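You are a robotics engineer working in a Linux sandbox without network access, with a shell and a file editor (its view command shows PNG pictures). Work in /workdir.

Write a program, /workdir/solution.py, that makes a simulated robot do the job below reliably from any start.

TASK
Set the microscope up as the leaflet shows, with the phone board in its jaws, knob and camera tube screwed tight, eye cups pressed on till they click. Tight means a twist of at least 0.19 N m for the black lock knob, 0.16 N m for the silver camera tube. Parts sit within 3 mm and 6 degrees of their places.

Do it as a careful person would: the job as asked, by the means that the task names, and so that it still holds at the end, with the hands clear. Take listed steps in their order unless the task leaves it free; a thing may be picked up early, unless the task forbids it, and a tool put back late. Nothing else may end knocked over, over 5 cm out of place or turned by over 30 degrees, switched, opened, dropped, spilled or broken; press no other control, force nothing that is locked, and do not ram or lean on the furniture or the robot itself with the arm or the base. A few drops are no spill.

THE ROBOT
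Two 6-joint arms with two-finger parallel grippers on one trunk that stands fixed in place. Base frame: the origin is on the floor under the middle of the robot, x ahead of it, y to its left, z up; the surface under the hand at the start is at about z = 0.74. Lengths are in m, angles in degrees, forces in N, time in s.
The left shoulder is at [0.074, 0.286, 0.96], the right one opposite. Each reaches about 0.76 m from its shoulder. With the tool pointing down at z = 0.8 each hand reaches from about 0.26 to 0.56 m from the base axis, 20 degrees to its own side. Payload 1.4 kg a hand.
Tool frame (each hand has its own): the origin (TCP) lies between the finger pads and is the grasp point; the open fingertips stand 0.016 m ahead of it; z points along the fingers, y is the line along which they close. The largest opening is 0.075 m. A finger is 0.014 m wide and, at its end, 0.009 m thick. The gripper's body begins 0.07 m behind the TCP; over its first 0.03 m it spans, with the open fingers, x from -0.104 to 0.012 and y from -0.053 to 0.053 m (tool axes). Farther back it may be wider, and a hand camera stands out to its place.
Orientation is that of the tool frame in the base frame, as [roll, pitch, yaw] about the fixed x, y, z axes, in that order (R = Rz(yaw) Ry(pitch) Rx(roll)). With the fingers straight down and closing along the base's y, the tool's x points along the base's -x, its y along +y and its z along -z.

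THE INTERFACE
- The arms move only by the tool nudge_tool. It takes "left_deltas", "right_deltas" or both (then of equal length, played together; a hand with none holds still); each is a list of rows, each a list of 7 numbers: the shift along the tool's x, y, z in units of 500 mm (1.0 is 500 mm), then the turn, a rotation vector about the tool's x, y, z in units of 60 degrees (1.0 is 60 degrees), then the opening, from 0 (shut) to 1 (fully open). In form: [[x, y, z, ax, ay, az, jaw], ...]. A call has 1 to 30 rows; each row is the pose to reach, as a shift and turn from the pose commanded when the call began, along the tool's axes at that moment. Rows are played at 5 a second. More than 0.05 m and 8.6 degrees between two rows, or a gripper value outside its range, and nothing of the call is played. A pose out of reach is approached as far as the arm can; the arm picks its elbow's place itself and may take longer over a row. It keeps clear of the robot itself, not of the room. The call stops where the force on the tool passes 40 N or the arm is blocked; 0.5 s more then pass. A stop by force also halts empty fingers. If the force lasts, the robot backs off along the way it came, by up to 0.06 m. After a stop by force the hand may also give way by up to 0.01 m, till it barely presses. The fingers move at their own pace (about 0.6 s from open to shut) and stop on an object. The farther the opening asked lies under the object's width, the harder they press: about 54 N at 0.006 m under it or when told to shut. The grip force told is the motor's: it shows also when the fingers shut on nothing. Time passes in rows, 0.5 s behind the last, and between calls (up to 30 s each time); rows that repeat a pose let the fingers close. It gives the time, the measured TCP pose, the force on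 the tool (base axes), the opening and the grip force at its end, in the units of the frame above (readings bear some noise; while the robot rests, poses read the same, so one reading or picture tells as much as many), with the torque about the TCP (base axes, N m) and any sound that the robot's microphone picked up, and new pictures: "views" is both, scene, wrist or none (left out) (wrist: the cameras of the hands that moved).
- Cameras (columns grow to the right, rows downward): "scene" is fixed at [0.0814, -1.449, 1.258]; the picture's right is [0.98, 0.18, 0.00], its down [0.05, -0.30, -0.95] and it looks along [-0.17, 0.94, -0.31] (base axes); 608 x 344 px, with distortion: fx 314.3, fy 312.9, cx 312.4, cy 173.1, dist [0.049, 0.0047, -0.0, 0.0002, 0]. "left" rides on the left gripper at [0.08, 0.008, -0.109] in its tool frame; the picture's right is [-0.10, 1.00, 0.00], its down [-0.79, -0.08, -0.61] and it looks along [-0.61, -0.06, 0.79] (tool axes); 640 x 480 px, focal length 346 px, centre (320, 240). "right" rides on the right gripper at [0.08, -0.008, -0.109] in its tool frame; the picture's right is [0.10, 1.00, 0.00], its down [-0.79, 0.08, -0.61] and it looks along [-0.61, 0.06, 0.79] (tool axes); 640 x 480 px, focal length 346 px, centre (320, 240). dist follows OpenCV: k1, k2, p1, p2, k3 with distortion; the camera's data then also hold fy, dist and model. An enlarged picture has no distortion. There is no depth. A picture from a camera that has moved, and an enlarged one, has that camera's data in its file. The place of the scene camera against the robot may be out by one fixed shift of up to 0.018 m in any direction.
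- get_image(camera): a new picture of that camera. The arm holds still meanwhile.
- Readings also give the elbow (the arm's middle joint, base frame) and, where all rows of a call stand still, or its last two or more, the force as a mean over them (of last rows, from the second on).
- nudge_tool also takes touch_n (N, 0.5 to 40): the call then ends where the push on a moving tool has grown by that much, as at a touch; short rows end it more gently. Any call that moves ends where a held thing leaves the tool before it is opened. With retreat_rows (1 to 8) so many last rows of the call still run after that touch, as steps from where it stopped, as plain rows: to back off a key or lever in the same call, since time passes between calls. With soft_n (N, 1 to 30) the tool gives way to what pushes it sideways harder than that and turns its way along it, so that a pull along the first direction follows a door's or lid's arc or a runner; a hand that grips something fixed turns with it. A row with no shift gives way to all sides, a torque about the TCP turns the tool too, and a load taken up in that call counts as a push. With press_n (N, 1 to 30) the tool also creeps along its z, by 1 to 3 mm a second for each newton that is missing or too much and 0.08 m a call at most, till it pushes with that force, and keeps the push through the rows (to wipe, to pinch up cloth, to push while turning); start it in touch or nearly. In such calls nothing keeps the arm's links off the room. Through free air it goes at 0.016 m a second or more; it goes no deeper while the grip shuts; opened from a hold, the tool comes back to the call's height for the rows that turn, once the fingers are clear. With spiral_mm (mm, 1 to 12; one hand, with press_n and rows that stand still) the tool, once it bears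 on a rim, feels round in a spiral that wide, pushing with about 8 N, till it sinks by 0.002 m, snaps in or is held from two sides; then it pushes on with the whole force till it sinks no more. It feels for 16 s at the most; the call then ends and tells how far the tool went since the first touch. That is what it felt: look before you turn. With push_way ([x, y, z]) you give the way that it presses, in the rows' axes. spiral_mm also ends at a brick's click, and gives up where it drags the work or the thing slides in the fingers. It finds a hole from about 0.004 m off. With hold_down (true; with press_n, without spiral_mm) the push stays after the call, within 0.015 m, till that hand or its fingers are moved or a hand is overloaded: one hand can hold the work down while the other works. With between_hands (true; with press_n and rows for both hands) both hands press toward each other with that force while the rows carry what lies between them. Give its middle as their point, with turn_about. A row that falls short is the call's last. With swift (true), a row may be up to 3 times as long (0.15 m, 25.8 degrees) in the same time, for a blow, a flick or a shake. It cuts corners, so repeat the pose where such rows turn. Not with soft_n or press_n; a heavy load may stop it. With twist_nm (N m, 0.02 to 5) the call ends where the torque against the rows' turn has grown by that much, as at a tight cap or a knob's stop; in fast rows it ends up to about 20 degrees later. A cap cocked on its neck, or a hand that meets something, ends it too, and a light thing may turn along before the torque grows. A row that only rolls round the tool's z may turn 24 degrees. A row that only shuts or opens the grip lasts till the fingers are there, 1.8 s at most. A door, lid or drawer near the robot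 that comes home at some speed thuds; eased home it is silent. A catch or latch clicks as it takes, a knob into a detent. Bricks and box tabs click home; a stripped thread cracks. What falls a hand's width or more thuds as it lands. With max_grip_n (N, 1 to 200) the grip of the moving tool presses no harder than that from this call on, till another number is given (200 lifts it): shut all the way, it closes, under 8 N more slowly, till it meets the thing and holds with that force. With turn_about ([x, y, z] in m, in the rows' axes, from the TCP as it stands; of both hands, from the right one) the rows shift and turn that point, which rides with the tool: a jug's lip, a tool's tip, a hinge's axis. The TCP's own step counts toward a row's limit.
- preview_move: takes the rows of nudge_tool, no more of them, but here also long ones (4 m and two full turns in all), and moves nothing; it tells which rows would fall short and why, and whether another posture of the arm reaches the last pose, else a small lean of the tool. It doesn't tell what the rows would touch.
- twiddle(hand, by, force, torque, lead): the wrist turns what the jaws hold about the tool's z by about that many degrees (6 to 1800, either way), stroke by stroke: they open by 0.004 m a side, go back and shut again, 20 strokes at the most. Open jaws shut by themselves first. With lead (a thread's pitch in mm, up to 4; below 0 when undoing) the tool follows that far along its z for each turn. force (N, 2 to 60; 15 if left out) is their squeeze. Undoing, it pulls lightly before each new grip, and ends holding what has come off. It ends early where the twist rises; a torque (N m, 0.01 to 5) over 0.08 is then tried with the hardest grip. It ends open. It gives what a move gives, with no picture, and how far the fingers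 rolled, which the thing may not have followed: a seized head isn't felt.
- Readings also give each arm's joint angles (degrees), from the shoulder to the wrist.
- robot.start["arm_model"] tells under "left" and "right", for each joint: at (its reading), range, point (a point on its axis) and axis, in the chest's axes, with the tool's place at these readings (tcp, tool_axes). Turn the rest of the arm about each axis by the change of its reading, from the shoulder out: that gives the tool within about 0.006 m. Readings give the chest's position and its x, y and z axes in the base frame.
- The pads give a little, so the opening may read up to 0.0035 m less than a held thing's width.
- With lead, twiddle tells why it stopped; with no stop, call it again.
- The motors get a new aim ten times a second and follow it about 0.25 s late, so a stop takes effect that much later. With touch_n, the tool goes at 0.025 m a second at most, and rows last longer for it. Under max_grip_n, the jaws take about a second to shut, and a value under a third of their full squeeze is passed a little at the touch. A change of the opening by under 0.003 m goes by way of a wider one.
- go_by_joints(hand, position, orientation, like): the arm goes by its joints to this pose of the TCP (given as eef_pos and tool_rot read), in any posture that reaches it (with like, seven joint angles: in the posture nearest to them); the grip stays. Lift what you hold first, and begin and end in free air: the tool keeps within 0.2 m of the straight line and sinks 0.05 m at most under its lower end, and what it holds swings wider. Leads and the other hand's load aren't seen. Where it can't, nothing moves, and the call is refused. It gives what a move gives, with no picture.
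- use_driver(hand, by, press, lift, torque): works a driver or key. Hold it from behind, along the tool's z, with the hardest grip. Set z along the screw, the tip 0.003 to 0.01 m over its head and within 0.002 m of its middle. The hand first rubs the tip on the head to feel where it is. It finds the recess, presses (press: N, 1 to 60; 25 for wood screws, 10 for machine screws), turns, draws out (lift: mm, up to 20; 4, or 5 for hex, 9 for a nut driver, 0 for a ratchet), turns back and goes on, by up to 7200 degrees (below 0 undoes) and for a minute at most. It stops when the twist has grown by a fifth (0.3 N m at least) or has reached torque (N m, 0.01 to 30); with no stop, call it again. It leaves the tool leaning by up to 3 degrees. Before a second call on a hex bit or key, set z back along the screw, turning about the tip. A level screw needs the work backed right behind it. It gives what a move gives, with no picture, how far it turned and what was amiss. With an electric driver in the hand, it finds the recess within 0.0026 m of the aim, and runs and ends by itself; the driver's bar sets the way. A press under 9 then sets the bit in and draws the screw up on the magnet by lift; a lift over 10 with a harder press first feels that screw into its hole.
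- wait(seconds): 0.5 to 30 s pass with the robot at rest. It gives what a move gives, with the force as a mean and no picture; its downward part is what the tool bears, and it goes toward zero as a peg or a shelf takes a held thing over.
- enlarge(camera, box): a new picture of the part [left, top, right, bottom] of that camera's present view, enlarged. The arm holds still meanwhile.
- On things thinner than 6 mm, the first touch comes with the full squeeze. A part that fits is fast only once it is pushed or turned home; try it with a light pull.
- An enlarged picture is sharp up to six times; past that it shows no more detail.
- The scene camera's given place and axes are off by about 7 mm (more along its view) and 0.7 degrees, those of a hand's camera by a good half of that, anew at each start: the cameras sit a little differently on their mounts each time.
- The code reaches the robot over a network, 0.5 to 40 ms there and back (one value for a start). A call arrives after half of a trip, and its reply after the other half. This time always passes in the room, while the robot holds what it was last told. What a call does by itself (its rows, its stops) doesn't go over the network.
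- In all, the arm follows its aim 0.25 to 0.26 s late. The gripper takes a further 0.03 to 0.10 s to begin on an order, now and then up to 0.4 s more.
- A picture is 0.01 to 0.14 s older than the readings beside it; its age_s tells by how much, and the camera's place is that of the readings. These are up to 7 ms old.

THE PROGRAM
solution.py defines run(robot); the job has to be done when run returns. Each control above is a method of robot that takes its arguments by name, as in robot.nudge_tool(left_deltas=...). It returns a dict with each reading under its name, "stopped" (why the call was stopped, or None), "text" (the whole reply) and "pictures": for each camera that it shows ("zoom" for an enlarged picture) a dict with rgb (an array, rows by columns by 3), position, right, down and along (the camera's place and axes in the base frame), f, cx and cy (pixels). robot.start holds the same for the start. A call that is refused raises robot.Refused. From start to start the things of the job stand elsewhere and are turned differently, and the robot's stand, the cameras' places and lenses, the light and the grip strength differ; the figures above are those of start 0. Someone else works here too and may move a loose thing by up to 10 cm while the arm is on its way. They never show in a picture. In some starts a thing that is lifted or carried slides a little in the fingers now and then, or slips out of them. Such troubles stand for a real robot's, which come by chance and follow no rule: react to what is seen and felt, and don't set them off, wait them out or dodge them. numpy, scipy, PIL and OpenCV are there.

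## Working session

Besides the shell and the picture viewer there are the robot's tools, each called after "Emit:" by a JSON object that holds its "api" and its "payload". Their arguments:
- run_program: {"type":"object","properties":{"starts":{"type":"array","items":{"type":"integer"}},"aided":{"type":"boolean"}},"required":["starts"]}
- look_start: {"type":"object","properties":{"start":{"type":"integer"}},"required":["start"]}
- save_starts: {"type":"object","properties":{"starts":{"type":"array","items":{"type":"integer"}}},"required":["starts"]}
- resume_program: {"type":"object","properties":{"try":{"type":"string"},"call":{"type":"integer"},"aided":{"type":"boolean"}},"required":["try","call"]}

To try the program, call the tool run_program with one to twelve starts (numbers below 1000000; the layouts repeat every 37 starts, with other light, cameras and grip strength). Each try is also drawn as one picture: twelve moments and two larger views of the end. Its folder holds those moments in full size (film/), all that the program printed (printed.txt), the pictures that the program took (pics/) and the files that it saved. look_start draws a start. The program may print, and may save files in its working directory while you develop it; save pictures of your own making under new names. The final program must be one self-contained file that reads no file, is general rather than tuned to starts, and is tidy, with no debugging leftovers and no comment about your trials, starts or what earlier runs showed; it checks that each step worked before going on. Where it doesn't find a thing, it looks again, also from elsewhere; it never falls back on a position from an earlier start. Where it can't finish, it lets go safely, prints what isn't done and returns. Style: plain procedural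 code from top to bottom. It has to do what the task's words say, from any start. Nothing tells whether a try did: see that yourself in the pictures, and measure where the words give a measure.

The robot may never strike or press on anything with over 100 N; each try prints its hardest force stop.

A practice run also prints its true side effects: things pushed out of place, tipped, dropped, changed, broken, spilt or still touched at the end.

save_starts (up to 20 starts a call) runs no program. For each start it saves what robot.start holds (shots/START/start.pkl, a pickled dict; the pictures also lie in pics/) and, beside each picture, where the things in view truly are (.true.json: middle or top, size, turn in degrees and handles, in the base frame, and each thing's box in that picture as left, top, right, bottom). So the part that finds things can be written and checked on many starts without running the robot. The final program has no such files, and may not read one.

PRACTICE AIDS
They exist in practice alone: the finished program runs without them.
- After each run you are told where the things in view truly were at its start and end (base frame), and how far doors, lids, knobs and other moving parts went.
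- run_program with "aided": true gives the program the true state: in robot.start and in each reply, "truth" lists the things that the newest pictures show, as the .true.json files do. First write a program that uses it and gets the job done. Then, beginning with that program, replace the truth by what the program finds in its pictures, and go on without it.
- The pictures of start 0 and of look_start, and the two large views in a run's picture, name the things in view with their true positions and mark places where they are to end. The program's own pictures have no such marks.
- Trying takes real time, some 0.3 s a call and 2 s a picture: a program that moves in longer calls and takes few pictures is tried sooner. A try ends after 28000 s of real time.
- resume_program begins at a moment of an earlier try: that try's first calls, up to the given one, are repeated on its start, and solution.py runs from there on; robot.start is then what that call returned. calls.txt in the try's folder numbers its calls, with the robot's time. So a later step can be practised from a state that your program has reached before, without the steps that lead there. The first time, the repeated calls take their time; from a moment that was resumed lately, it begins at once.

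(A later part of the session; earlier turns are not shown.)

```bash
cd /workdir && cat src/10_math.py src/20_mesh.py src/30_parts.py
```

```text
import functools
import itertools

import cv2
import numpy as np
from scipy.spatial import ConvexHull
from scipy.spatial.transform import Rotation

# ----------------------------------------------------------------------------------------------
# Poses (4 x 4 matrices, metres) and the arms' kinematics (degrees)
# ----------------------------------------------------------------------------------------------

MM = 0.001
TABLE = 0.74
UP = np.array([0.0, 0.0, 1.0])
HANDS = ("left", "right")
SIDE = {"left": 1, "right": -1}
JOINT_LOW = np.array([-100.0, -88.0, 26.0, -88.0, 20.0, -118.0])
JOINT_HIGH = np.array([100.0, 118.0, 175.0, 88.0, 160.0, 118.0])
UPPER_ARM, FOREARM, WRIST_LINK = 0.264, np.array([0.245, 0.0, 0.06]), 0.074
WRIST_TO_TCP = np.array([0.1663, 0.0, -0.044])


def norm(v):
    return np.sqrt(np.einsum("...i,...i", v, v))


def unit(v):
    v = np.asarray(v, float)
    return v / np.maximum(norm(v), 1e-12)[..., None]


def pose(rotation=None, place=(0, 0, 0)):
    place = np.asarray(place, float)
    m = np.zeros(np.broadcast_shapes(place.shape[:-1], np.shape(rotation)[:-2]) + (4, 4))
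    m[..., :3, :3] = np.eye(3) if rotation is None else rotation
    m[..., :3, 3] = place
    m[..., 3, 3] = 1
    return m


def shift(x=0.0, y=0.0, z=0.0):
    return pose(None, np.stack(np.broadcast_arrays(x, y, z), -1))


def mm(x=0.0, y=0.0, z=0.0):
    return shift(x * MM, y * MM, z * MM)


def crosser(v):
    return np.array([[0, -v[2], v[1]], [v[2], 0, -v[0]], [-v[1], v[0], 0]])


def turn(axis, degrees):
    k = crosser(np.eye(3)["xyz".index(axis)] if isinstance(axis, str) else unit(axis))
    a = np.radians(degrees)[..., None, None]
    return pose(np.eye(3) + np.sin(a) * k + (1 - np.cos(a)) * (k @ k))


def inverse(m):
    back = np.swapaxes(m[..., :3, :3], -1, -2)
    return pose(back, -(back @ m[..., :3, 3:])[..., 0])


def apply(m, points):
    """Points as one pose, or each of many poses, carries them."""
    place = m[..., :3, 3]
    return np.asarray(points, float) @ np.swapaxes(m[..., :3, :3], -1, -2) + \
        (place[..., None, :] if np.ndim(points) > 1 else place)


def from_twist(twist):
    return pose(cv2.Rodrigues(np.array(twist[3:], float))[0], twist[:3])


def to_twist(m):
    return np.r_[m[:3, 3], Rotation.from_matrix(m[:3, :3]).as_rotvec()]


def adjoint(m):
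    """Turns a small motion in the axes of a pose into the same motion in the axes around it."""
    a = np.zeros((6, 6))
    a[:3, :3] = a[3:, 3:] = m[:3, :3]
    a[:3, 3:] = crosser(m[:3, 3]) @ m[:3, :3]
    return a


def angle_of(m):
    return np.degrees(np.arccos(np.clip((m[..., 0, 0] + m[..., 1, 1] + m[..., 2, 2] - 1) / 2, -1, 1)))


def angle_between(a, b):
    return np.degrees(np.arccos(np.clip((unit(a) * unit(b)).sum(-1), -1, 1)))


def heading(m):
    return np.degrees(np.arctan2(m[1, 0], m[0, 0]))


def shoulder_of(hand):
    return shift(0.06, 0.3 * SIDE[hand], 0.96)


def link_frames(hand, q):
    """The frames of the six links and of the tool, for one or many sets of joint angles."""
    s, q = SIDE[hand], np.moveaxis(np.asarray(q, float), -1, 0)
    steps = (shoulder_of(hand) @ turn("z", -s * q[0]),
             shift(0.02) @ turn("y", q[1]),
             shift(z=UPPER_ARM) @ turn("y", q[2] - 90),
             shift(*FOREARM) @ turn("y", q[3]),
             shift(WRIST_LINK) @ turn("z", s * (q[4] - 90)),
             turn("x", -s * q[5]),
             shift(*WRIST_TO_TCP) @ turn("y", 90))
    frames = [steps[0]]
    for step in steps[1:]:
        frames.append(frames[-1] @ step)
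    return frames


def forward(hand, q):
    return link_frames(hand, q)[-1]


def joint_motions(hand, q):
    """The motion that a radian of each joint gives, as columns in the base frame, and the links' frames."""
    s, f = SIDE[hand], np.array(link_frames(hand, q))
    axes = np.array([-s * f[0, :3, 2], f[1, :3, 1], f[2, :3, 1], f[3, :3, 1], s * f[4, :3, 2], -s * f[5, :3, 0]])
    return np.c_[np.cross(f[:6, :3, 3], axes), axes].T, f


def weight_torques(hand, q, load=0.0):
    """The torques (N m) that the arm's own weight and a load (kg) in the hand put on the joints."""
    motions, f = joint_motions(hand, q)
    masses = ((1, 1.4, f[1:3, :3, 3].mean(0)), (2, 1.0, f[2:4, :3, 3].mean(0)), (3, 0.5, f[4, :3, 3]),
              (5, 0.9, apply(f[6], [-0.04, 0, -0.1])), (5, load, f[6, :3, 3]))
    return sum((np.arange(6) <= last) * (np.r_[-UP, np.cross(at, -UP)] @ motions) * 9.81 * kg for last, kg, at in masses)


def joints_for(hand, tools):
    """Joint angles for one or many tool poses; a pose out of reach gives a straight elbow."""
    s = SIDE[hand]
    rot = tools[..., :3, :3]
    wrist = tools[..., :3, 3] + rot @ [WRIST_TO_TCP[2], 0, -WRIST_TO_TCP[0]] - shoulder_of(hand)[:3, 3]
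    swing = np.arctan2(wrist[..., 1], wrist[..., 0])
    cos, sin = np.cos(swing)[..., None], np.sin(swing)[..., None]
    out = cos * rot[..., 0, :] + sin * rot[..., 1, :]
    across = cos * rot[..., 1, :] - sin * rot[..., 0, :]
    yaw = np.arcsin(np.clip(across[..., 2], -1, 1))
    pitch = (np.arctan2(-rot[..., 2, 2], out[..., 2]) + np.pi / 2) % (2 * np.pi) - np.pi / 2
    roll = np.arctan2(across[..., 0], across[..., 1])
    r = np.hypot(wrist[..., 0], wrist[..., 1]) - 0.02 - WRIST_LINK * np.cos(pitch)
    h = wrist[..., 2] + WRIST_LINK * np.sin(pitch)
    d, a, b = np.maximum(np.hypot(r, h), 1e-3), UPPER_ARM, norm(FOREARM)
    bend = np.arccos(np.clip((d * d - a * a - b * b) / (2 * a * b), -1, 1))
    shoulder = np.arctan2(r, h) - np.arccos(np.clip((a * a + d * d - b * b) / (2 * a * d), -1, 1))
    elbow = bend + np.arctan2(FOREARM[2], FOREARM[0])
    return np.degrees(np.stack([-s * swing, shoulder, elbow, pitch - shoulder - elbow + np.pi / 2,
                                np.pi / 2 + s * yaw, -s * roll], -1))


def slack_of(q):
    """How many degrees joint angles keep from the arm's limits and from its stretched postures."""
    return np.minimum(q - JOINT_LOW, JOINT_HIGH - q).min(-1)


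# ----------------------------------------------------------------------------------------------
# Shapes: every thing is a few lofts of quadrilaterals, given in millimetres
# ----------------------------------------------------------------------------------------------

COLOURS = {
    "table": (200, 200, 196), "white": (195, 195, 188), "silver": (155, 155, 153), "steel": (110, 110, 107),
    "black": (30, 30, 31), "rubber": (52, 54, 55), "foam": (72, 73, 76), "hand": (42, 42, 42),
    "hole": (85, 85, 82), "blue": (45, 68, 113), "yellow": (168, 130, 14), "red": (135, 42, 38),
    "brown": (131, 66, 37), "green": (38, 76, 46), "beige": (138, 135, 105), "print": (60, 68, 98),
    "card": (140, 112, 75), "slate": (62, 68, 73),
}
PAINT = {name: index for index, name in enumerate(COLOURS)}
PALETTE = np.array(list(COLOURS.values()), float)


def loft(rings, paints, at=None, solid=None):
    """A skin through rings of points. The rings run anticlockwise and follow the outline upward outside."""
    rings = np.array(rings, float) * MM
    at = np.eye(4) if at is None else at
    paints = [paints] * (len(rings) - 1) if isinstance(paints, str) else paints
    return {"rings": apply(at, rings), "paints": [PAINT[p] for p in paints], "solid": solid and (at, *solid)}


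def lathe(outline, paints, at=None, sides=28):
    """A round piece from its outline of (radius, height)."""
    a = np.arange(sides) * 2 * np.pi / sides
    rings = [np.c_[r * np.cos(a), r * np.sin(a), np.full(sides, z)] for r, z in outline]
    r, z = np.array(outline, float).T * MM
    return loft(rings, paints, at, ("round", np.array([r.max(), r.max()]), z.min(), z.max()))


def prism(outline, paints, at=None, corner=0.0, steps=4):
    """A square-cut piece from its outline of (half width, half depth, height), with rounded corners if asked."""
    widest = max(o[0] for o in outline)
    rings = []
    for hx, hy, z in outline:
        r = max(corner - (widest - hx), 0.0)
        ring = []
        for k, (sx, sy) in enumerate(((1, 1), (-1, 1), (-1, -1), (1, -1))):
            for a in np.radians(90 * k + np.linspace(0, 90, steps + 1 if corner else 1)):
                ring.append((sx * (hx - r) + r * np.cos(a), sy * (hy - r) + r * np.sin(a), z))
        rings.append(ring)
    hx, hy, z = np.array(outline, float).T * MM
    return loft(rings, paints, at, ("square", np.array([hx.max(), hy.max()]), z.min(), z.max()))


def block(hx, hy, low, high, paint, at=None, bevel=0.0, corner=0.0, steps=4):
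    side = [(hx, hy, low), (hx, hy, high)]
    if bevel:
        side = [(hx - bevel, hy - bevel, low), (hx, hy, low + bevel), (hx, hy, high - bevel),
                (hx - bevel, hy - bevel, high)]
    return prism([(0, 0, low)] + side + [(0, 0, high)], paint, at, corner, steps)


def drum(r, low, high, paint, at=None, bevel=0.0, sides=28):
    side = [(r - bevel, low), (r, low + bevel), (r, high - bevel), (r - bevel, high)] if bevel else [(r, low), (r, high)]
    return lathe([(0, low)] + side + [(0, high)], paint, at, sides)


def collar(hx, hy, wall, low, high, lead, deep, paint, at=None):
    """A square socket whose mouth widens by lead over the last deep millimetres."""
    ix, iy = hx - wall, hy - wall
    return prism([(ix, iy, low), (hx, hy, low), (hx, hy, high), (ix + lead, iy + lead, high),
                  (ix, iy, high - deep), (ix, iy, low)], paint, at)


def patch(hx, hy, z, paint, at=None, sides=0):
    """A flat mark, or the mouth of a hole, on a face."""
    flat = lathe([(hx, z + 0.02), (0, z + 0.02)], paint, at, sides) if sides else \
        prism([(hx, hy, z + 0.02), (0, 0, z + 0.02)], paint, at)
    return dict(flat, solid=None)


def build(pieces):
    """Faces, edges, surface points and plain solids of a thing."""
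    points, faces, paints, edges, sides = [], [], [], [], []
    for piece in pieces:
        count, n = piece["rings"].shape[:2]
        first_point, first_face = sum(map(len, points)), sum(map(len, faces))
        points.append(piece["rings"].reshape(-1, 3))
        here = first_point + np.arange(count * n).reshape(count, n)
        ahead = np.roll(here, -1, 1)
        band = first_face + np.arange((count - 1) * n).reshape(count - 1, n)
        faces.append(np.stack([here[:-1], ahead[:-1], ahead[1:], here[1:]], -1).reshape(-1, 4))
        paints.append(np.repeat(piece["paints"], n))
        closed = np.allclose(piece["rings"][0], piece["rings"][-1])
        none = np.full((1, n), -1)
        below, above = np.vstack([band[-1:] if closed else none, band]), np.vstack([band, none])
        last = count - closed
        edges += [np.stack([here, ahead], -1)[:last].reshape(-1, 2), np.stack([here[:-1], here[1:]], -1).reshape(-1, 2)]
        sides += [np.stack([below, above], -1)[:last].reshape(-1, 2), np.stack([np.roll(band, 1, 1), band], -1).reshape(-1, 2)]
    points, faces, paints, edges, sides = map(np.concatenate, (points, faces, paints, edges, sides))
    corners = points[faces]
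    normals = np.cross(corners[:, 2] - corners[:, 0], corners[:, 3] - corners[:, 1])
    areas, normals = norm(normals) / 2, unit(normals)
    rim = sides.min(1) < 0
    sides[rim] = sides[rim].max(1)[:, None]
    bend = (normals[sides[:, 0]] * normals[sides[:, 1]]).sum(1)
    sharp = rim | (bend < np.cos(np.radians(25))) | (paints[sides[:, 0]] != paints[sides[:, 1]])
    keep = (norm(points[edges[:, 0]] - points[edges[:, 1]]) > 1e-6) & (sharp | (bend < 0.9999))
    low, high = points.min(0), points.max(0)
    rng = np.random.default_rng(0)
    picked = rng.choice(len(faces), 400, p=areas / areas.sum())
    s, t = rng.random((2, 400, 1))
    c = corners[picked]
    skin = (c[:, 0] * (1 - s) + c[:, 1] * s) * (1 - t) + (c[:, 3] * (1 - s) + c[:, 2] * s) * t
    return {"points": points, "faces": faces, "normals": normals, "paints": paints, "edges": edges[keep],
            "sides": sides[keep], "sharp": sharp[keep], "middle": (low + high) / 2, "radius": norm(high - low) / 2,
            "skin": skin, "skin_faces": picked, "solids": [p["solid"] for p in pieces if p["solid"]]}


FINGER = ((-64, -75, 20), (-45.8, -57.5, 19.7), (-10.1, -29.4, 6.6), (4.4, -17.5, 4.6), (16.3, -4.4, 2.7))
LAMP_HEAD = mm(0, -29.2, 67.2) @ turn("x", 127.5)
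BODY_HEAD = mm(0, -41.2, 117.7) @ turn("x", 25)


def extrude(profile, low, high, paint, at):
    """A profile in x and z, drawn out along y."""
    middle = np.mean(profile, 0)
    rings = [[(*middle, -high)] * len(profile), [(*p, -high) for p in profile],
             [(*p, -low) for p in profile], [(*middle, -low)] * len(profile)]
    return loft(rings, paint, at @ turn("x", 90))


def base_pieces():
    pieces = [block(95, 103.5, 0, 20, "blue", bevel=1.8, corner=14),
              collar(23.1, 20.1, 7.7, 20, 66, 2.5, 2.3, "blue", mm(0, 71.5))]
    for s in (1, -1):
        pieces.append(collar(10.6, 10.6, 4.2, 20, 38, 1.9, 2.2, "black", mm(s * 72, 33.5)))
        for t in (1, -1):
            pieces.append(block(1.85, 5, 20, 24.2, "black", mm(s * 57.45, -33.5 + t * 23.6)))
            pieces.append(block(6.85, 1.85, 20, 24.2, "black", mm(s * 52.45, -33.5 + t * 30.45)))
    return pieces


def plate_pieces():
    return [block(55, 28, 0, 10, "white", corner=2.5, steps=2)] + [patch(4.3, 4.3, 10, "hole", mm(x)) for x in (42, -42)]


def jaw_pieces():
    stop = [(18.5, 18), (23, 18), (23, 23.3), (20.9, 23.3), (18.5, 21)]
    return [block(4, 4, 0, 9.8, "silver", mm(-2.6), bevel=0.8), block(10, 23, 9, 18, "brown"),
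            dict(extrude([(-10, 18), (4, 18), (4, 23.4), (0.5, 27), (-10, 27)], -23, 23, "brown", mm()),
                 solid=block(7, 23, 18, 27, "brown", mm(-3))["solid"]),
            extrude(stop, -10, -4, "brown", turn("z", 90)), extrude(stop, 4, 10, "brown", turn("z", -90))]


def board_pieces():
    return [block(34.5, 18, 0, 1, "green", corner=1.2, steps=1), block(14.8, 17.2, 1, 4, "beige", mm(-7)),
            block(7, 10, 1, 3, "black", mm(19, 4))]


def lamp_pieces():
    return [block(6, 6, 0, 18, "silver", bevel=1), block(9, 9, 17, 45.2, "black", bevel=1.4, corner=1.41, steps=1),
            drum(3.5, 45, 66.5, "silver", sides=8), drum(3.5, 0, 18, "silver", mm(z=66.5) @ turn("x", 53), sides=8),
            lathe([(0, -19.7), (5, -19.7), (8, -14.7), (8, 0), (0, 0)], "black", LAMP_HEAD, 20)]


def column_pieces():
    return [prism([(0, 0, 0), (12.7, 9.7, 0), (15, 12, 2.3), (15, 12, 143.8), (12.7, 9.7, 146), (0, 0, 146)], "silver"),
            drum(4, 146, 154, "steel", sides=16)]


def sleeve_pieces():
    return [collar(23, 20, 7.5, 0, 48, 2.4, 2.2, "black")]


def arm_pieces():
    ring = [(27.5, 0), (35, 0), (35, 19.7), (30.5, 19.7), (27.5, 16.7), (27.5, 0)]
    pieces = [collar(23.1, 20.1, 7.7, 0, 50, 2.5, 2.3, "blue"), lathe(ring, "blue", mm(0, -105), 36),
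              block(15, 27, 0, 18.6, "blue", mm(0, -47))]
    for s in (1, -1):
        pieces.append(drum(15.6, 23, 37.2, "black", mm(z=28) @ turn("y", 90 * s), bevel=1, sides=20))
        pieces.append(block(2.6, 5, 18.6, 29.5, "blue", mm(s * 11.2, -58)))
    return pieces


def knob_pieces():
    return [drum(18.3, 0.5, 17.5, "black")]


def body_pieces():
    head = BODY_HEAD
    pieces = [drum(27, 0, 40, "black", bevel=1.5, sides=36),
              block(28, 37, 39, 89, "yellow", mm(0, 3), bevel=4.6, corner=10.3),
              block(8, 8, 44.8, 53, "yellow", mm(0, 44)), block(46, 15.8, -40.7, -23.5, "yellow", head, corner=15.2),
              drum(12.3, 89, 95.5, "yellow", mm(0, 20)), drum(12.3, 95.5, 97.5, "silver", mm(0, 20)),
              patch(9, 9, 97.5, "black", mm(0, 20), sides=24)]
    for s in (1, -1):
        pieces.append(lathe([(12, -23.5), (15.1, -23.5), (15.1, 0), (13.7, 0), (12, -2), (12, -23.5)],
                            ["steel"] * 4 + ["black"], head @ mm(s * 30)))
        pieces.append(patch(4, 22.2, 28, "blue", mm(0, 3.5, 61.1) @ turn("y", 90 * s)))
    return pieces


def tube_pieces():
    return [lathe([(11.9, 0), (16.9, 0), (16.9, 34), (13.7, 34), (11.9, 31.8), (11.9, 0)], "silver")]


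def camera_pieces():
    return [drum(11.5, 0, 21, "silver", bevel=1.5), drum(21, 20, 56, "red", bevel=2.5), patch(14, 14, 56, "black", sides=28)]


def eyepiece_pieces():
    barrel = [(0, 22), (15, 22), (15, 29.3), (15, 32.7), (15, 45.5), (12, 45.5), (12, 50.7), (10.7, 52), (0, 52)]
    return [drum(11.5, 0, 23, "silver", bevel=2), lathe(barrel, ["black"] * 2 + ["white"] + ["black"] * 5)]


def cup_pieces():
    return [lathe([(12.3, 0), (17, 0), (17, 15), (14.8, 15), (12.3, 12.5), (12.3, 0)], "rubber")]


def finger_pieces(width):
    """The two fingers at this opening, in the tool's frame."""
    pieces = []
    for s in (1, -1):
        rings = []
        for z, back, thick in FINGER:
            inner = width / MM / 2 + 0.0377 * (12.5 - z)
            ring = [(6.2, inner + thick, z), (back, inner + thick, z), (back, inner, z), (6.2, inner, z)]
            rings.append([(x, s * y, z) for x, y, z in ring[::s]])
        pieces.append(loft([[np.mean(rings[0], 0)] * 4] + rings + [[np.mean(rings[-1], 0)] * 4], "hand"))
    return pieces


def palm_pieces():
    return [block(58, 60, -100, -60, "hand", mm(-46)), drum(32, -200, -100, "hand", mm(-44), sides=8)]
```

```bash
cd /workdir && cat src/35_kinds.py src/50_world.py
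```

```text
# The tray's holes: the kinds that can stand in each, its place, its half sizes and how high such a thing's foot is.
TRAY_HOLES = [(("column",), (0, 85), (15.4, 12.4), 5)] + [(("lamp",), (x, 85), (6.4, 6.4), 5) for x in (-80, 80)] + \
    [(("eyepiece", "camera"), (x, 0), (11.9, 0), 5) for x in (-80, 0, 80)] + \
    [(("jaw",), (x, -80), (4.3, 4.3), 12) for x in (-45, 45)]
STAND_HEIGHT = 12


def tray_pieces():
    return [block(110, 115, 0, 21, "foam")] + \
        [patch(*half, 21, "black", mm(*at), sides=0 if half[1] else 16) for _, at, half, _ in TRAY_HOLES]


def leaflet_pieces():
    sheet = turn("x", 60) @ mm(z=-4)
    return [block(210, 148.5, 0, 4, "white", sheet @ mm(0, 148.5)), patch(32, 35, 4, "print", sheet @ mm(137.5, 47))] + \
        [patch(31, 0, 4, "print", sheet @ mm(*at) @ np.diag([1, 0.55, 1, 1]), sides=4) for at in ((2, 30), (-159, 215))]


def carton_pieces():
    return [block(150, 90, 0, 170, "card"), patch(125, 55, 90, "white", mm(8, 0, 85) @ turn("x", 90))]


def box_pieces():
    return [block(55, 65, 0, 70, "slate", bevel=2, corner=5, steps=2), block(42, 30, 70, 71, "white", mm(0, -60))]


def stand_pieces():
    return [block(41, 24, 0, 4, "silver"), block(25, 7, 4, STAND_HEIGHT, "silver")]


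# For each kind: its pieces, into how many turns about its own z it looks the same, and its mass in kg.
ROUND = 24
KINDS = {
    "base": (base_pieces, 1, 1.5), "tray": (tray_pieces, 1, 0), "leaflet": (leaflet_pieces, 1, 0),
    "carton": (carton_pieces, 1, 0), "box": (box_pieces, 1, 0), "stand": (stand_pieces, 2, 0),
    "plate": (plate_pieces, 2, 0.07), "jaw": (jaw_pieces, 1, 0.02), "board": (board_pieces, 1, 0.01),
    "lamp": (lamp_pieces, 1, 0.04), "column": (column_pieces, 2, 0.24), "sleeve": (sleeve_pieces, 2, 0.09),
    "arm": (arm_pieces, 1, 0.25), "knob": (knob_pieces, ROUND, 0.03), "body": (body_pieces, 1, 0.4),
    "tube": (tube_pieces, ROUND, 0.03), "camera": (camera_pieces, ROUND, 0.06),
    "eyepiece": (eyepiece_pieces, ROUND, 0.04), "cup": (cup_pieces, ROUND, 0.01),
}
BYSTANDERS = ("leaflet", "carton", "box")
LANDMARKS = set(KINDS) - {"stand", *BYSTANDERS}
TOP_HEAVY = ("jaw", "lamp")
PAIRS = ("jaw", "lamp", "eyepiece", "cup")


@functools.cache
def shape_of(kind):
    return build(KINDS[kind][0]())


@functools.cache
def fingers_at(tenths):
    return build(finger_pieces(tenths * MM / 10))


@functools.cache
def palm_shape():
    return build(palm_pieces())


def likenesses(kind):
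    """The turns about its own z that leave a thing looking the same."""
    return turn("z", np.arange(KINDS[kind][1]) * 360 / KINDS[kind][1])


@functools.cache
def rest_poses(kind, firmness=0):
    """The ways in which a thing can lie on a flat surface and stand a tip by so many degrees, upright first."""
    shape = shape_of(kind)
    corners = shape["points"][shape["faces"]]
    triangles = np.concatenate([corners[:, [0, 1, 2]], corners[:, [0, 2, 3]]])
    centre = np.average(triangles.sum(1) / 4, 0, np.linalg.det(triangles))
    planes = np.unique(ConvexHull(shape["points"]).equations.round(5), axis=0)
    heights = -planes[:, :3] @ centre - planes[:, 3]
    downs, rests = [], []
    for k in np.argsort(planes[:, 2] + heights * 1e-3):
        down = unit(planes[k, :3])
        others = planes[angle_between(planes[:, :3], down) > 0.5]
        slants = np.sin(np.radians(angle_between(others[:, :3], down)))
        margin = (-(others[:, :3] @ (centre + down * heights[k]) + others[:, 3]) / np.maximum(slants, 1e-6)).min()
        steady = margin > heights[k] * np.tan(np.radians(firmness)) - 1e-5
        if steady and all(angle_between(likenesses(kind)[:, :3, :3] @ down, old).min() > 12 for old in downs):
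            downs.append(down)
            axis = np.cross(down, -UP)
            lying = turn(axis if norm(axis) > 1e-4 else "x", angle_between(down, -UP))
            middle = apply(lying, shape["middle"])
            rests.append(shift(-middle[0], -middle[1], -apply(lying, shape["points"])[:, 2].min()) @ lying)
    return rests


# ----------------------------------------------------------------------------------------------
# The world as believed: one Kalman filter over the arms' errors and the poses of all things
# ----------------------------------------------------------------------------------------------

# An arm's share of the filter: joint offsets, the joints' give under weight, errors of the present posture,
# the camera's seat on its mount and the arm's seat on the trunk. Each thing has six slots, in its own axes.
OFFSET, GIVE, DRIFT, MOUNT, SEAT = (slice(k, k + 6) for k in range(0, 30, 6))
ARM_SLOTS = 30
DRIFT_SD = np.radians([0.15, 0.12, 0.12, 0.16, 0.22, 0.25])
LAG = np.array([0.33, 0.42, 0.3, 1.0, 0.8, 0.7])  # degrees by which friction makes each unloaded joint trail its aim
ARM_MEAN = np.radians(np.r_[np.zeros(6), 0, 0.05, 0.06, 0.7, 1.1, 1.0, np.zeros(12), 0, 0, 0, 0, -1, 0])
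ARM_SD = np.r_[np.radians([2.2] * 6), np.radians([1e-3, 0.06, 0.06, 0.25, 0.3, 0.3]), DRIFT_SD,
               0.0023, 0.0023, 0.005, np.radians([0.3] * 3), 0.006, 0.005, 0.005, np.radians([0.3, 0.5, 1e-3])]


def spread_of(across, up, tilt, spin):
    """A covariance from standard deviations in mm and degrees, about a vertical axis."""
    return np.diag(np.r_[np.array([across, across, up]) * MM, np.radians([tilt, tilt, spin])] ** 2)


def upright_spread(shape, at, *sizes):
    """Such a covariance about a thing's middle, in the thing's own axes."""
    to_own = adjoint(inverse(at) @ pose(None, apply(at, shape["middle"])))
    return to_own @ spread_of(*sizes) @ to_own.T


def tool_read(reading, hand):
    return pose(Rotation.from_euler("xyz", reading[hand + "_tool_rot"], degrees=True).as_matrix(), reading[hand + "_eef_pos"])


def camera_read(picture):
    u, _, v = np.linalg.svd(np.array([picture["right"], picture["down"], picture["along"]]).T)
    return pose(u @ v, picture["position"])


def new_world(robot):
    kinds = [*KINDS, *PAIRS]
    things = [{"slot": 2 * ARM_SLOTS + 6 * k, "kind": kind, "shape": shape_of(kind), "at": np.eye(4), "on": None,
               "lost": True, "fitted": False, "sunk": 0.0} for k, kind in enumerate(kinds)]
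    world = {"robot": robot, "things": things, "floor": TABLE,
             "spread": np.diag(np.r_[ARM_SD, ARM_SD, np.zeros(6 * len(kinds))] ** 2)}
    for k, hand in enumerate(HANDS):
        tool = tool_read(robot.start, hand)
        q = joints_for(hand, tool)
        world[hand] = {"slot": k * ARM_SLOTS, "errors": ARM_MEAN.copy(), "read": q, "aim": q, "jaw": 1.0,
                       "width": robot.start[hand + "_width"], "load": 0.0, "adrift": True, "failures": [], "lag": LAG.copy(),
                       "mount": inverse(tool) @ camera_read(robot.start["pictures"][hand])}
    return world


def slots(owner, part=slice(0, 6)):
    return slice(owner["slot"] + part.start, owner["slot"] + part.stop)


def joint_errors(world, hand, q):
    """By how many degrees the joints truly stand beyond their readings."""
    arm = world[hand]
    errors = arm["errors"]
    return np.degrees(errors[OFFSET] + errors[DRIFT] + errors[GIVE] * weight_torques(hand, q, arm["load"]))


def true_joints(world, hand):
    return world[hand]["read"] + joint_errors(world, hand, world[hand]["read"])


def seat_of(world, hand):
    """The small motion that takes the arm from where it is built to where it truly is."""
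    return shoulder_of(hand) @ from_twist(world[hand]["errors"][SEAT]) @ inverse(shoulder_of(hand))


def tool_of(world, hand):
    return seat_of(world, hand) @ forward(hand, true_joints(world, hand))


def mount_of(world, hand):
    return world[hand]["mount"] @ from_twist(world[hand]["errors"][MOUNT])


def camera_of(world, hand):
    return tool_of(world, hand) @ mount_of(world, hand)


def place_of(world, thing):
    """The pose in the base frame of a tool, or of a thing, whose own pose is kept relative to what it is on."""
    if thing in HANDS:
        return tool_of(world, thing)
    return place_of(world, thing["on"]) @ thing["at"] if thing["on"] else thing["at"]


def motion_of(world, thing):
    """How a tool or a thing moves, in its own axes, with the filter's values."""
    motion = np.zeros((6, len(world["spread"])))
    if thing in HANDS:
        arm, back = world[thing], inverse(tool_of(world, thing))
        joints = adjoint(back @ seat_of(world, thing)) @ joint_motions(thing, true_joints(world, thing))[0]
        motion[:, slots(arm, SEAT)] = adjoint(back @ shoulder_of(thing))
        motion[:, slots(arm, OFFSET)] = motion[:, slots(arm, DRIFT)] = joints
        motion[:, slots(arm, GIVE)] = joints * weight_torques(thing, arm["read"], arm["load"])
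        return motion
    if thing["on"]:
        motion = adjoint(inverse(thing["at"])) @ motion_of(world, thing["on"])
    motion[:, slots(thing)] = np.eye(6)
    return motion


def camera_motion(world, hand):
    motion = adjoint(inverse(mount_of(world, hand))) @ motion_of(world, hand)
    motion[:, slots(world[hand], MOUNT)] = np.eye(6)
    return motion


def present(world, *kinds):
    """The things whose places are known, of all kinds or of these."""
    return [thing for thing in world["things"] if thing["kind"] in (kinds or KINDS) and not any(t["lost"] for t in stack_under(thing))]


def stack_under(thing):
    """A thing, what it is on, and so on down."""
    return [thing] + (stack_under(thing["on"]) if thing["on"] and thing["on"] not in HANDS else [])


def middle_of(world, thing):
    return apply(place_of(world, thing), thing["shape"]["middle"])


def put_thing(world, thing, at, spread, on=None):
    """Forgets what was known of a thing's pose and begins anew."""
    thing.update(at=at, on=on, lost=False)
    world["spread"][slots(thing)] = world["spread"][:, slots(thing)] = 0
    world["spread"][slots(thing), slots(thing)] = spread


def hand_over(world, thing, on):
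    """From now on a thing rides on this hand or thing, or on none, from where it is believed to be."""
    place, motion = place_of(world, thing), motion_of(world, thing)
    thing.update(on=on, at=inverse(place_of(world, on)) @ place if on else place)
    if on:
        motion -= adjoint(inverse(thing["at"])) @ motion_of(world, on)
    world["spread"][slots(thing)] = motion @ world["spread"]
    world["spread"][:, slots(thing)] = world["spread"] @ motion.T


def suppose(world, thing, at, spread):
    """Takes in that a thing must be near this pose, as far as the spread, in the pose's axes, says."""
    motion = np.zeros((6, len(world["spread"])))
    motion[:, slots(thing)] = np.eye(6)
    before = world["spread"][slots(thing), slots(thing)]
    learn(world, motion, np.linalg.inv(spread), before @ np.linalg.solve(before + spread, to_twist(inverse(thing["at"]) @ at)))


def loosen(world, thing, *sizes):
    """Admits that a thing may have moved by so much."""
    spread = upright_spread(thing["shape"], place_of(world, thing), *sizes)
    world["spread"][slots(thing), slots(thing)] += spread


def note_joints(world, hand, q):
    """Takes over a new reading; the errors of the old posture fade with the distance gone."""
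    arm = world[hand]
    gone = np.abs(q - arm["read"])
    kept = np.exp(-gone.max() / 90) * (1 - 0.25 * np.minimum(gone, 1))
    drift = slots(arm, DRIFT)
    arm["read"] = q
    arm["errors"][DRIFT] *= kept
    world["spread"][drift] *= kept[:, None]
    world["spread"][:, drift] *= kept
    world["spread"][drift, drift] += np.diag((1 - kept ** 2) * DRIFT_SD ** 2)


def learn(world, motion, information, moved):
    """The filter's step for a measured small motion, which already allows for what was known before."""
    spread = world["spread"]
    link = spread @ motion.T
    before = motion @ link
    change = link @ np.linalg.solve(before + np.eye(6) * 1e-12, moved)
    spread -= link @ np.linalg.solve(np.eye(6) + information @ before, information) @ link.T
    world["spread"] = (spread + spread.T) / 2
    for hand in HANDS:
        world[hand]["errors"] += change[slots(world[hand], slice(0, ARM_SLOTS))]
    for thing in world["things"]:
        thing["at"] = thing["at"] @ from_twist(change[slots(thing)])


def scene_of(world, view, things):
    """These things and then the hand that took the picture, in the axes of its camera."""
    back, tool = inverse(view["camera"]), inverse(mount_of(world, view["hand"]))
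    return [(thing["shape"], back @ place_of(world, thing)) for thing in things] + \
        [(fingers_at(round(view["width"] / MM * 10)), tool), (palm_shape(), tool)]


def in_sight(view, shape, at):
    """The radius in pixels at which a thing shows, or 0."""
    middle = apply(at, shape["middle"])
    size = view["f"] * shape["radius"] / max(middle[2], 0.02)
    return size * (middle[2] > 0.02 and in_frame(view, project(view, middle), -size))


def study(world, view, first=(), others=True):
    """Fits the things in a picture one by one and learns from each; gives the fits by the things' slots."""
    hand, fits = view["hand"], {}
    view["camera"] = camera_of(world, hand)
    things = [t for t in present(world) if in_sight(view, t["shape"], inverse(view["camera"]) @ place_of(world, t))]
    distance = [norm(middle_of(world, t) - view["camera"][:3, 3]) for t in things]
    wanted = [k for k, t in enumerate(things) if t in first]
    rest = [k for k in np.argsort(distance) if others and k not in wanted and distance[k] < 0.5 and
            things[k]["kind"] in LANDMARKS and things[k]["on"] not in HANDS]
    for k in sorted(wanted + rest[:5], key=lambda k: -things[k]["shape"]["radius"]):
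        thing, scene = things[k], scene_of(world, view, things)
        motion = motion_of(world, thing) - adjoint(inverse(scene[k][1])) @ camera_motion(world, hand)
        fit = fits[thing["slot"]] = match(view, scene, k, motion @ world["spread"] @ motion.T + np.eye(6) * 1e-12)
        if believable(fit) and (k in wanted or fit["surprise"] < 3.5):
            learn(world, motion, fit["information"], fit["moved"])
            view["camera"] = camera_of(world, hand)
    return fits


def believable(fit):
    return fit is not None and fit["fit"] > 0.45 and fit["surprise"] < 6 and fit["length"] > 50


def study_fingers(world, view):
    """The fingers in a picture tell where its camera sits on the hand."""
    hand = view["hand"]
    view["camera"] = camera_of(world, hand)
    scene = scene_of(world, view, [])
    motion = np.zeros((6, len(world["spread"])))
    motion[:, slots(world[hand], MOUNT)] = -adjoint(inverse(scene[0][1]))
    fit = match(view, scene, 0, motion @ world["spread"] @ motion.T, 400)
    if believable(fit):
        learn(world, motion, fit["information"], fit["moved"])
    return fit
```

```bash
cd /workdir && cat src/70_plan.py
```

```text
# ----------------------------------------------------------------------------------------------
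# Planning: room for the arm, ways through the air, grasps, and stops on the way to change the grip
# ----------------------------------------------------------------------------------------------

OPENING = 0.075
PARK = np.array([-62.0, -38.0, 135.0, 22.0, 90.0, 0.0])
TRUNK = [block(125, 440, 0, 840, "black"), drum(45, 840, 1700, "black", mm(-30))] + \
    [drum(60, 840, 1020, "black", mm(60, y)) for y in (300, -300)]
# Balls (link, x, y, z, radius) that enclose the arm, the gripper's body and the camera.
ARM_BALLS = [(1, 0, 0, z, 55) for z in (130, 200, 264)] + [(2, x, 0, 60, 50) for x in (60, 120, 180, 245)] + \
    [(4, 0, 0, z, 42) for z in (0, 35)] + [(6, -44, 0, z, 40) for z in (-130, -105)] + \
    [(6, x, y, -82, 24) for x in (-84, -58, -32, -7) for y in (-38, -13, 13, 38)] + \
    [(6, x, y, -66, 6) for x in (-101, 9) for y in (-54, 54)] + [(6, 80, 0, -114, 28), (6, 50, 0, -122, 20), (6, 20, 0, -125, 20)]
# Where the fingers may close on a thing: a pose between them whose y is the line of closing, the width and a price.
ACROSS = turn("z", 90)
GRIPS = {
    "plate": [(mm(z=8), 56, 0)],
    "jaw": [(mm(-3, 0, 19), 46, 0), (mm(z=15.5) @ ACROSS, 20, 0.2), (mm(-3, 0, 23) @ ACROSS, 14, 0.6)],
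    "board": [(mm(-2, 0, 1.5), 36, 0)],
    "lamp": [(mm(z=z) @ line, 18, 0) for z in (38, 29) for line in (mm(), ACROSS)] + [(LAMP_HEAD @ mm(z=-7), 16, 0.8)],
    "column": [(mm(z=z) @ line, width, price) for z, price in ((122, 0), (85, 0.2)) for line, width in ((mm(), 24), (ACROSS, 30))],
    "sleeve": [(mm(z=36), 40, 0), (mm(z=36) @ ACROSS, 46, 0)],
    "arm": [(mm(z=38), 40.2, 0), (mm(0, -38, 10) @ ACROSS, 30, 0.3)],
    "knob": [(mm(z=13), 36.6, 0)],
    "body": [(mm(0, 8, 72) @ ACROSS, 56, 0), (mm(0, 22, 72) @ ACROSS, 56, 0.3)],
    "tube": [(mm(z=21), 33.8, 0)],
    "camera": [(mm(z=41), 42, 0)],
    "eyepiece": [(mm(z=36), 30, 0)],
    "cup": [(mm(z=11), 34, 0)],
}
BACK_OFF = 0.045
NEVER = 1e3


def reading_for(world, hand, tools):
    """The joint readings at which the tool truly has these poses."""
    q = joints_for(hand, inverse(seat_of(world, hand)) @ tools)
    return q - joint_errors(world, hand, np.median(q.reshape(-1, 6), 0))


def frames_at(world, hand, q):
    """The true frames of the links and the tool at these joint readings."""
    return seat_of(world, hand) @ np.array(link_frames(hand, q + joint_errors(world, hand, np.median(q.reshape(-1, 6), 0))))


def held_by(world, hand):
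    return next((thing for thing in world["things"] if thing["on"] == hand), None)


def loose_width(width):
    return np.minimum(width + 0.016, OPENING)


@functools.cache
def finger_points():
    """Points on the skin of the shut fingers, and to which side each goes as they open."""
    heights, backs, thicks = np.array(FINGER, float).T
    points = []
    for z in (16.3, 10, 2, -8, -20, -33, -46, -58):
        back, thick = min(np.interp(z, heights, backs), -6), max(np.interp(z, heights, thicks), 7)
        points += [(x, y, z) for x in np.linspace(back, 6.5, int((6.5 - back) / 15) + 2) for y in (0.6, thick)]
    points = np.array(points) * MM
    return np.vstack([points, points * [1, -1, 1]]), np.repeat([[0, 0.5, 0], [0, -0.5, 0]], len(points), 0)


def hand_balls(widths):
    """Centres in the tool's frame and radii of all that moves with the tool, at each of these openings."""
    points, sides = finger_points()
    balls = np.array([b[1:] for b in ARM_BALLS if b[0] == 6]) * MM
    centres = np.vstack([points, balls[:, :3]]) + np.reshape(widths, (-1, 1, 1)) * np.vstack([sides, 0 * balls[:, :3]])
    return centres, np.r_[np.clip(-0.08 * points[:, 2], 0, 0.004), balls[:, 3] + 0.003]


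def arm_balls(world, hand, q, widths, carried=None):
    """Centres in the base frame and radii for the whole arm, with points of a carried thing, in many postures."""
    frames = frames_at(world, hand, q)
    centres, radii = hand_balls(widths)
    links = [b for b in ARM_BALLS if b[0] < 6]
    parts = [apply(frames[b[0]], np.array([b[1:4]]) * MM) for b in links] + [apply(frames[6], centres)]
    radii = np.r_[[b[4] * MM + 0.005 for b in links], radii]
    if carried is not None:
        parts.append(apply(frames[6], carried))
        radii = np.r_[radii, np.zeros(len(carried))]
    return np.concatenate(parts, 1), radii


def room_at(world, hand, q, widths, without=None, carried=None, far=0.04, other_at=PARK):
    """How far the arm keeps from everything in each of many postures, up to far."""
    centres, radii = arm_balls(world, hand, q, widths, carried)
    room = np.minimum(centres[..., 2] - world["floor"] - radii, far)
    as_read = centres[:, 7:] + (forward(hand, q) - frames_at(world, hand, q)[6])[:, None, :3, 3]
    trunk = solid_distance({"solids": [piece["solid"] for piece in TRUNK]}, as_read) - np.maximum(radii[7:] + 0.012, 0.037)
    room[:, 7:] = np.minimum(room[:, 7:], np.where(trunk > 0, 3 * trunk, trunk))
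    others, sizes = arm_balls(world, HANDS[hand == "left"], other_at[None], OPENING)
    for centre, size in zip(others[0, sizes > 0.03], sizes[sizes > 0.03]):
        room = np.minimum(room, norm(centres - centre) - radii - size - 0.05)
    for thing in present(world):
        if thing is not without and thing["on"] not in HANDS:
            at, shape = place_of(world, thing), thing["shape"]
            near = np.nonzero(norm(centres - apply(at, shape["middle"])) - radii < shape["radius"] + far)
            if len(near[0]):
                room[near] = np.minimum(room[near], solid_distance(shape, apply(inverse(at), centres[near])) - radii[near[1]])
    return room.min(1)


def carried_points(world, hand):
    thing = held_by(world, hand)
    return thing and apply(thing["at"], thing["shape"]["skin"][:150])


def rows_between(hand, a, b, step=0.03, angle=6.5):
    """Postures on the straight line in joint space from one posture to another, a row's length apart."""
    tools = forward(hand, np.linspace(a, b, 13))
    steps = inverse(tools[:-1]) @ tools[1:]
    count = 12 * max(norm(steps[:, :3, 3]).max() / step, angle_of(steps).max() / angle)
    return np.linspace(a, b, int(count) + 2)[1:]


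def find_route(world, hand, goal):
    """Rows from the present posture to the goal by way of two raised postures, with as much room as can be had."""
    start, width, carried = world[hand]["read"], world[hand]["width"], carried_points(world, hand)
    lifts = np.array([(0, -up, fold, up - fold, 0, 0) for up, fold in
                      ((0, 0), (5, 0), (12, 0), (25, 0), (40, 15), (65, 30), (0, -15), (-10, -40))])
    outs, ins = (np.clip(q + lifts, np.minimum(JOINT_LOW, q), np.maximum(JOINT_HIGH, q)) for q in (start, goal))
    room_for = functools.partial(room_at, world, hand, widths=width, carried=carried, other_at=world[HANDS[hand == "left"]]["read"])
    ends = room_for(np.array([start, goal]))
    tips = forward(hand, np.array([start, goal]))[:, :3, 3]

    def leg(a, b):
        if np.abs(a - b).max() < 0.01:
            return 0.0
        q = rows_between(hand, a, b, 0.012, 4)
        gone = norm(forward(hand, q)[:, None, :3, 3] - tips)
        room = room_for(q)
        wanted = np.minimum((ends - 0.002 + 0.25 * gone).min(1), 0.035)
        return len(q) + 4e3 * max((wanted - room).max(), 0) + NEVER * (room < np.minimum(wanted, 0.008) - 0.003).any()

    firsts, lasts = [leg(start, q) for q in outs], [leg(q, goal) for q in ins]
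    best = (NEVER, None)
    for least, i, j in sorted((firsts[i] + lasts[j], i, j) for i in range(len(lifts)) for j in range(len(lifts))):
        if least + len(rows_between(hand, outs[i], ins[j], 0.012, 4)) < best[0]:
            best = min(best, (least + leg(outs[i], ins[j]), [start, outs[i], ins[j], goal]), key=lambda pair: pair[0])
    if best[1] is None:
        return None
    return np.vstack([goal[None][:0]] + [rows_between(hand, a, b) for a, b in zip(best[1], best[1][1:]) if np.abs(a - b).max() > 0.01])


@functools.cache
def grasps_of(kind):
    """Tool poses in a thing's frame at which the hand can hold it, with their widths and prices."""
    tools, widths, prices = [], [], []
    for grip, width, price in GRIPS[kind]:
        for flip in (0, 180)[:1 + (KINDS[kind][1] == 1)]:
            for short, extra in ((0, 0), (5, 0.15), (9, 0.4), (11.5, 0.7), (13.5, 1.2)):
                tools.append(grip @ turn("z", flip) @ turn("y", np.arange(0, 360, 7.5)) @ mm(z=-short))
                widths += [width * MM] * 48
                prices += [price + extra] * 48
    tools, widths, prices = np.concatenate(tools), np.array(widths), np.array(prices)
    free = np.ones(len(tools), bool)
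    for back, opening in ((0, widths), (0, loose_width(widths)), (0.015, loose_width(widths)), (0.03, loose_width(widths))):
        centres, radii = hand_balls(opening)
        radii[:len(finger_points()[0])] = 0
        free &= (solid_distance(shape_of(kind), apply(tools @ shift(z=-back), centres)) - radii).min(1) > 0
    return tools[free], widths[free], prices[free]


def station(at, host=None, travel=0.0, way=UP):
    """A place where a thing can be left: its pose there, what it goes into, how deep, and the way out."""
    return {"at": at, "host": host, "travel": travel, "way": way}


def posture_price(world, hand, tools):
    """A price for tool poses by how near they bring the arm to its limits and how far they lean."""
    q = reading_for(world, hand, tools)
    slack = slack_of(q)
    price = 3 / np.maximum(slack, 0.5) + 0.6 * (1 + tools[..., 2, 2]) + 0.012 * np.maximum(55 - q[..., 2], 0)
    for failed in world[hand]["failures"]:
        price += 2.5 * np.exp(-(norm(q - failed) / 20) ** 2)
    return np.where(slack > 2, price, NEVER)


def station_prices(world, thing, hand, stop, grasps, widths, thorough):
    """For each grasp, the price of having the thing at this station, and the tool's pose that is best for it."""
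    tools = stop["at"] @ likenesses(thing["kind"]) @ grasps[:, None]
    prices = np.full(tools.shape[:2], NEVER)
    some = np.nonzero(tools[..., 2, 2] < 0.2)
    if len(some[0]):
        prices[some] = posture_price(world, hand, tools[some])
    some = np.nonzero(prices < NEVER)
    if thorough and len(some[0]):
        out = stop["way"] * (stop["travel"] + 0.02)
        twist = stop["at"] @ turn("z", -stop.get("twist", 0)) @ inverse(stop["at"])
        moves = [(lambda t: t, 0.0015), (lambda t: pose(None, out) @ t, 0.005), (lambda t: t @ shift(z=-BACK_OFF), 0.005)]
        for move, least in moves + [(lambda t: twist @ t, 0.003)] * bool(stop.get("twist")):
            if len(some[0]):
                q = reading_for(world, hand, move(tools[some]))
                opening = widths[some[0]] + 0.008 if stop["host"] else loose_width(widths[some[0]])
                room = room_at(world, hand, q, opening, thing, far=0.012)
                prices[some] += np.where((room > least) & (slack_of(q) > 1), 0.002 / np.maximum(room, 0.001), NEVER)
                some = np.nonzero(prices < NEVER)
    return prices.min(1), tools[np.arange(len(tools)), prices.argmin(1)]


def free_spots(world, thing):
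    """The roomiest places on the table in front of each shoulder and between them."""
    spots = np.stack(np.meshgrid(np.arange(0.26, 0.5, 0.015), np.arange(-0.5, 0.46, 0.015), [TABLE + 0.003]), -1).reshape(-1, 3)
    room = np.full(len(spots), 0.07)
    for other in present(world):
        if other is not thing and other["on"] not in HANDS:
            room = np.minimum(room, solid_distance(other["shape"], apply(inverse(place_of(world, other)), spots)) - thing["shape"]["radius"])
    chosen = []
    for wish in ((0.36, -0.32), (0.34, -0.1), (0.34, 0.0), (0.34, 0.12), (0.36, 0.32)):
        best = (room - 0.15 * norm(spots[:, :2] - wish)).argmax()
        if room[best] > 0.006 and all(norm(spots[best] - spot) > 0.04 for spot in chosen):
            chosen.append(spots[best])
    return np.array(chosen).reshape(-1, 3) * [1, 1, 0] + [0, 0, TABLE]


def resting_stations(world, thing):
    """Where a thing can be set down to take it anew: on free table, or in a free hole of the tray."""
    kind, stops = thing["kind"], []
    for spot in free_spots(world, thing):
        for rest in rest_poses(kind, 14) if kind in TOP_HEAVY else rest_poses(kind)[:1]:
            stops += [station(pose(None, spot) @ turn("z", spin) @ rest) for spin in np.arange(0, 360 / KINDS[kind][1], 30)]
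    for tray in present(world, "tray"):
        for kinds, at, _, foot in TRAY_HOLES:
            seat = tray["at"] @ mm(*at, foot)
            if kind in kinds and kind in TOP_HEAVY and \
                    all(t in (thing, tray) or overlap(world, thing["shape"], seat, t) == 0 for t in present(world)):
                stops += [station(seat @ turn("z", spin), tray, (21 - foot) * MM) for spin in (0, 90, 180, 270)]
    return stops


def cheapest_way(prices, grip_prices, tolls, goals, first):
    """The legs (station, hand, grasp) of the cheapest way from station 0, or from a first hand and grasp, to a goal."""
    to_go, tables = np.where(goals, 0, NEVER), []
    for _ in range(4):
        tables.append(prices + (to_go + tolls)[:, None, None])
        onward = prices + grip_prices + tables[-1].min(0)
        to_go = np.minimum(to_go, onward.reshape(len(prices), -1).min(1))
    stop, legs = 0, []
    hand, grasp = first or np.unravel_index(onward[0].argmin(), onward[0].shape)
    price = tables[-1][:, hand, grasp].min() if first else onward[0].min()
    legs += [] if first else [(0, hand, grasp)]
    while price < NEVER:
        stop = tables.pop()[:, hand, grasp].argmin()
        legs.append((stop, hand, grasp))
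        if goals[stop]:
            break
        onward = prices[stop] + grip_prices + tables[-1].min(0)
        hand, grasp = np.unravel_index(onward.argmin(), onward.shape)
        legs.append((stop, hand, grasp))
    return price, legs


def next_move(world, thing, goals):
    """What to do next to bring a thing to one of the goals: hand, station, tool pose and width, or None."""
    grasps, widths, grip_prices = grasps_of(thing["kind"])
    first = None
    if thing["on"] in HANDS:
        first = HANDS.index(thing["on"]), len(grasps)
        grasps, widths = np.vstack([grasps, inverse(thing["at"])[None]]), np.r_[widths, thing["width"]]
        grip_prices = np.r_[grip_prices, NEVER]
    start = station(place_of(world, thing), travel=thing["sunk"])
    stops, prices, tools, best = [], [], [], (NEVER, [])
    for more in (lambda: [start] + goals, lambda: resting_stations(world, thing)):
        for stop in more():
            stops.append(stop)
            rough = [station_prices(world, thing, hand, stop, grasps, widths, False) for hand in HANDS]
            prices.append(np.array([r[0] for r in rough]) + NEVER * (stop is start and first is not None))
            tools.append([None, None])
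        ends = np.array([any(stop is goal for goal in goals) for stop in stops])
        tolls = np.where(ends, 0, [2.5 + (stop["host"] is not None) for stop in stops])
        tolls[0] = NEVER
        for _ in range(60):
            price, legs = cheapest_way(np.array(prices), grip_prices, tolls, ends, first)
            unsure = {(s, h) for s, h, _ in legs if tools[s][h] is None}
            if not unsure:
                best = min(best, (price, legs), key=lambda pair: pair[0])
                break
            for s, h in unsure:
                prices[s][h], tools[s][h] = station_prices(world, thing, HANDS[h], stops[s], grasps, widths, True)
        if best[0] < 5.5:
            break
    if best[0] >= NEVER:
        return None
    s, h, g = best[1][0]
    return {"hand": HANDS[h], "station": stops[s], "tool": tools[s][h][g], "width": widths[g], "price": best[0], "legs": best[1]}


def bearing(hand, place):
    way = place - shoulder_of(hand)[:3, 3]
    return np.degrees(np.arctan2(way[1], way[0]))


def viewpoints(world, hand, target, distance, azimuth=None, tilt=20.0, roll=0.0):
    """Postures that show a point above the fingers in the hand's picture, the nearest to the wish first."""
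    mount = mount_of(world, hand)
    azimuth = bearing(hand, target) if azimuth is None else azimuth
    far, around, lean, spin = (v.ravel() for v in np.meshgrid([1, 0.88, 0.76, 1.15], np.arange(-60, 61, 20.0),
                                                              np.arange(-10, 66, 5.0), [-40, -20, 0, 20, 40]))
    cameras = pose(None, target) @ turn("z", azimuth + around) @ \
        turn("y", 180 - lean) @ turn("z", 90 + roll + spin) @ shift(z=-distance * far) @ turn("x", -20)
    q = reading_for(world, hand, cameras @ inverse(mount))
    price = 8 * np.abs(1 - far) + np.abs(around) / 40 + np.abs(lean - tilt) / 20 + np.abs(spin) / 40
    order = [k for k in np.argsort(price) if slack_of(q[k]) > 3][:120]
    if not order:
        return []
    return q[order][room_at(world, hand, q[order], world[hand]["width"], carried=carried_points(world, hand)) > 0.03]
```

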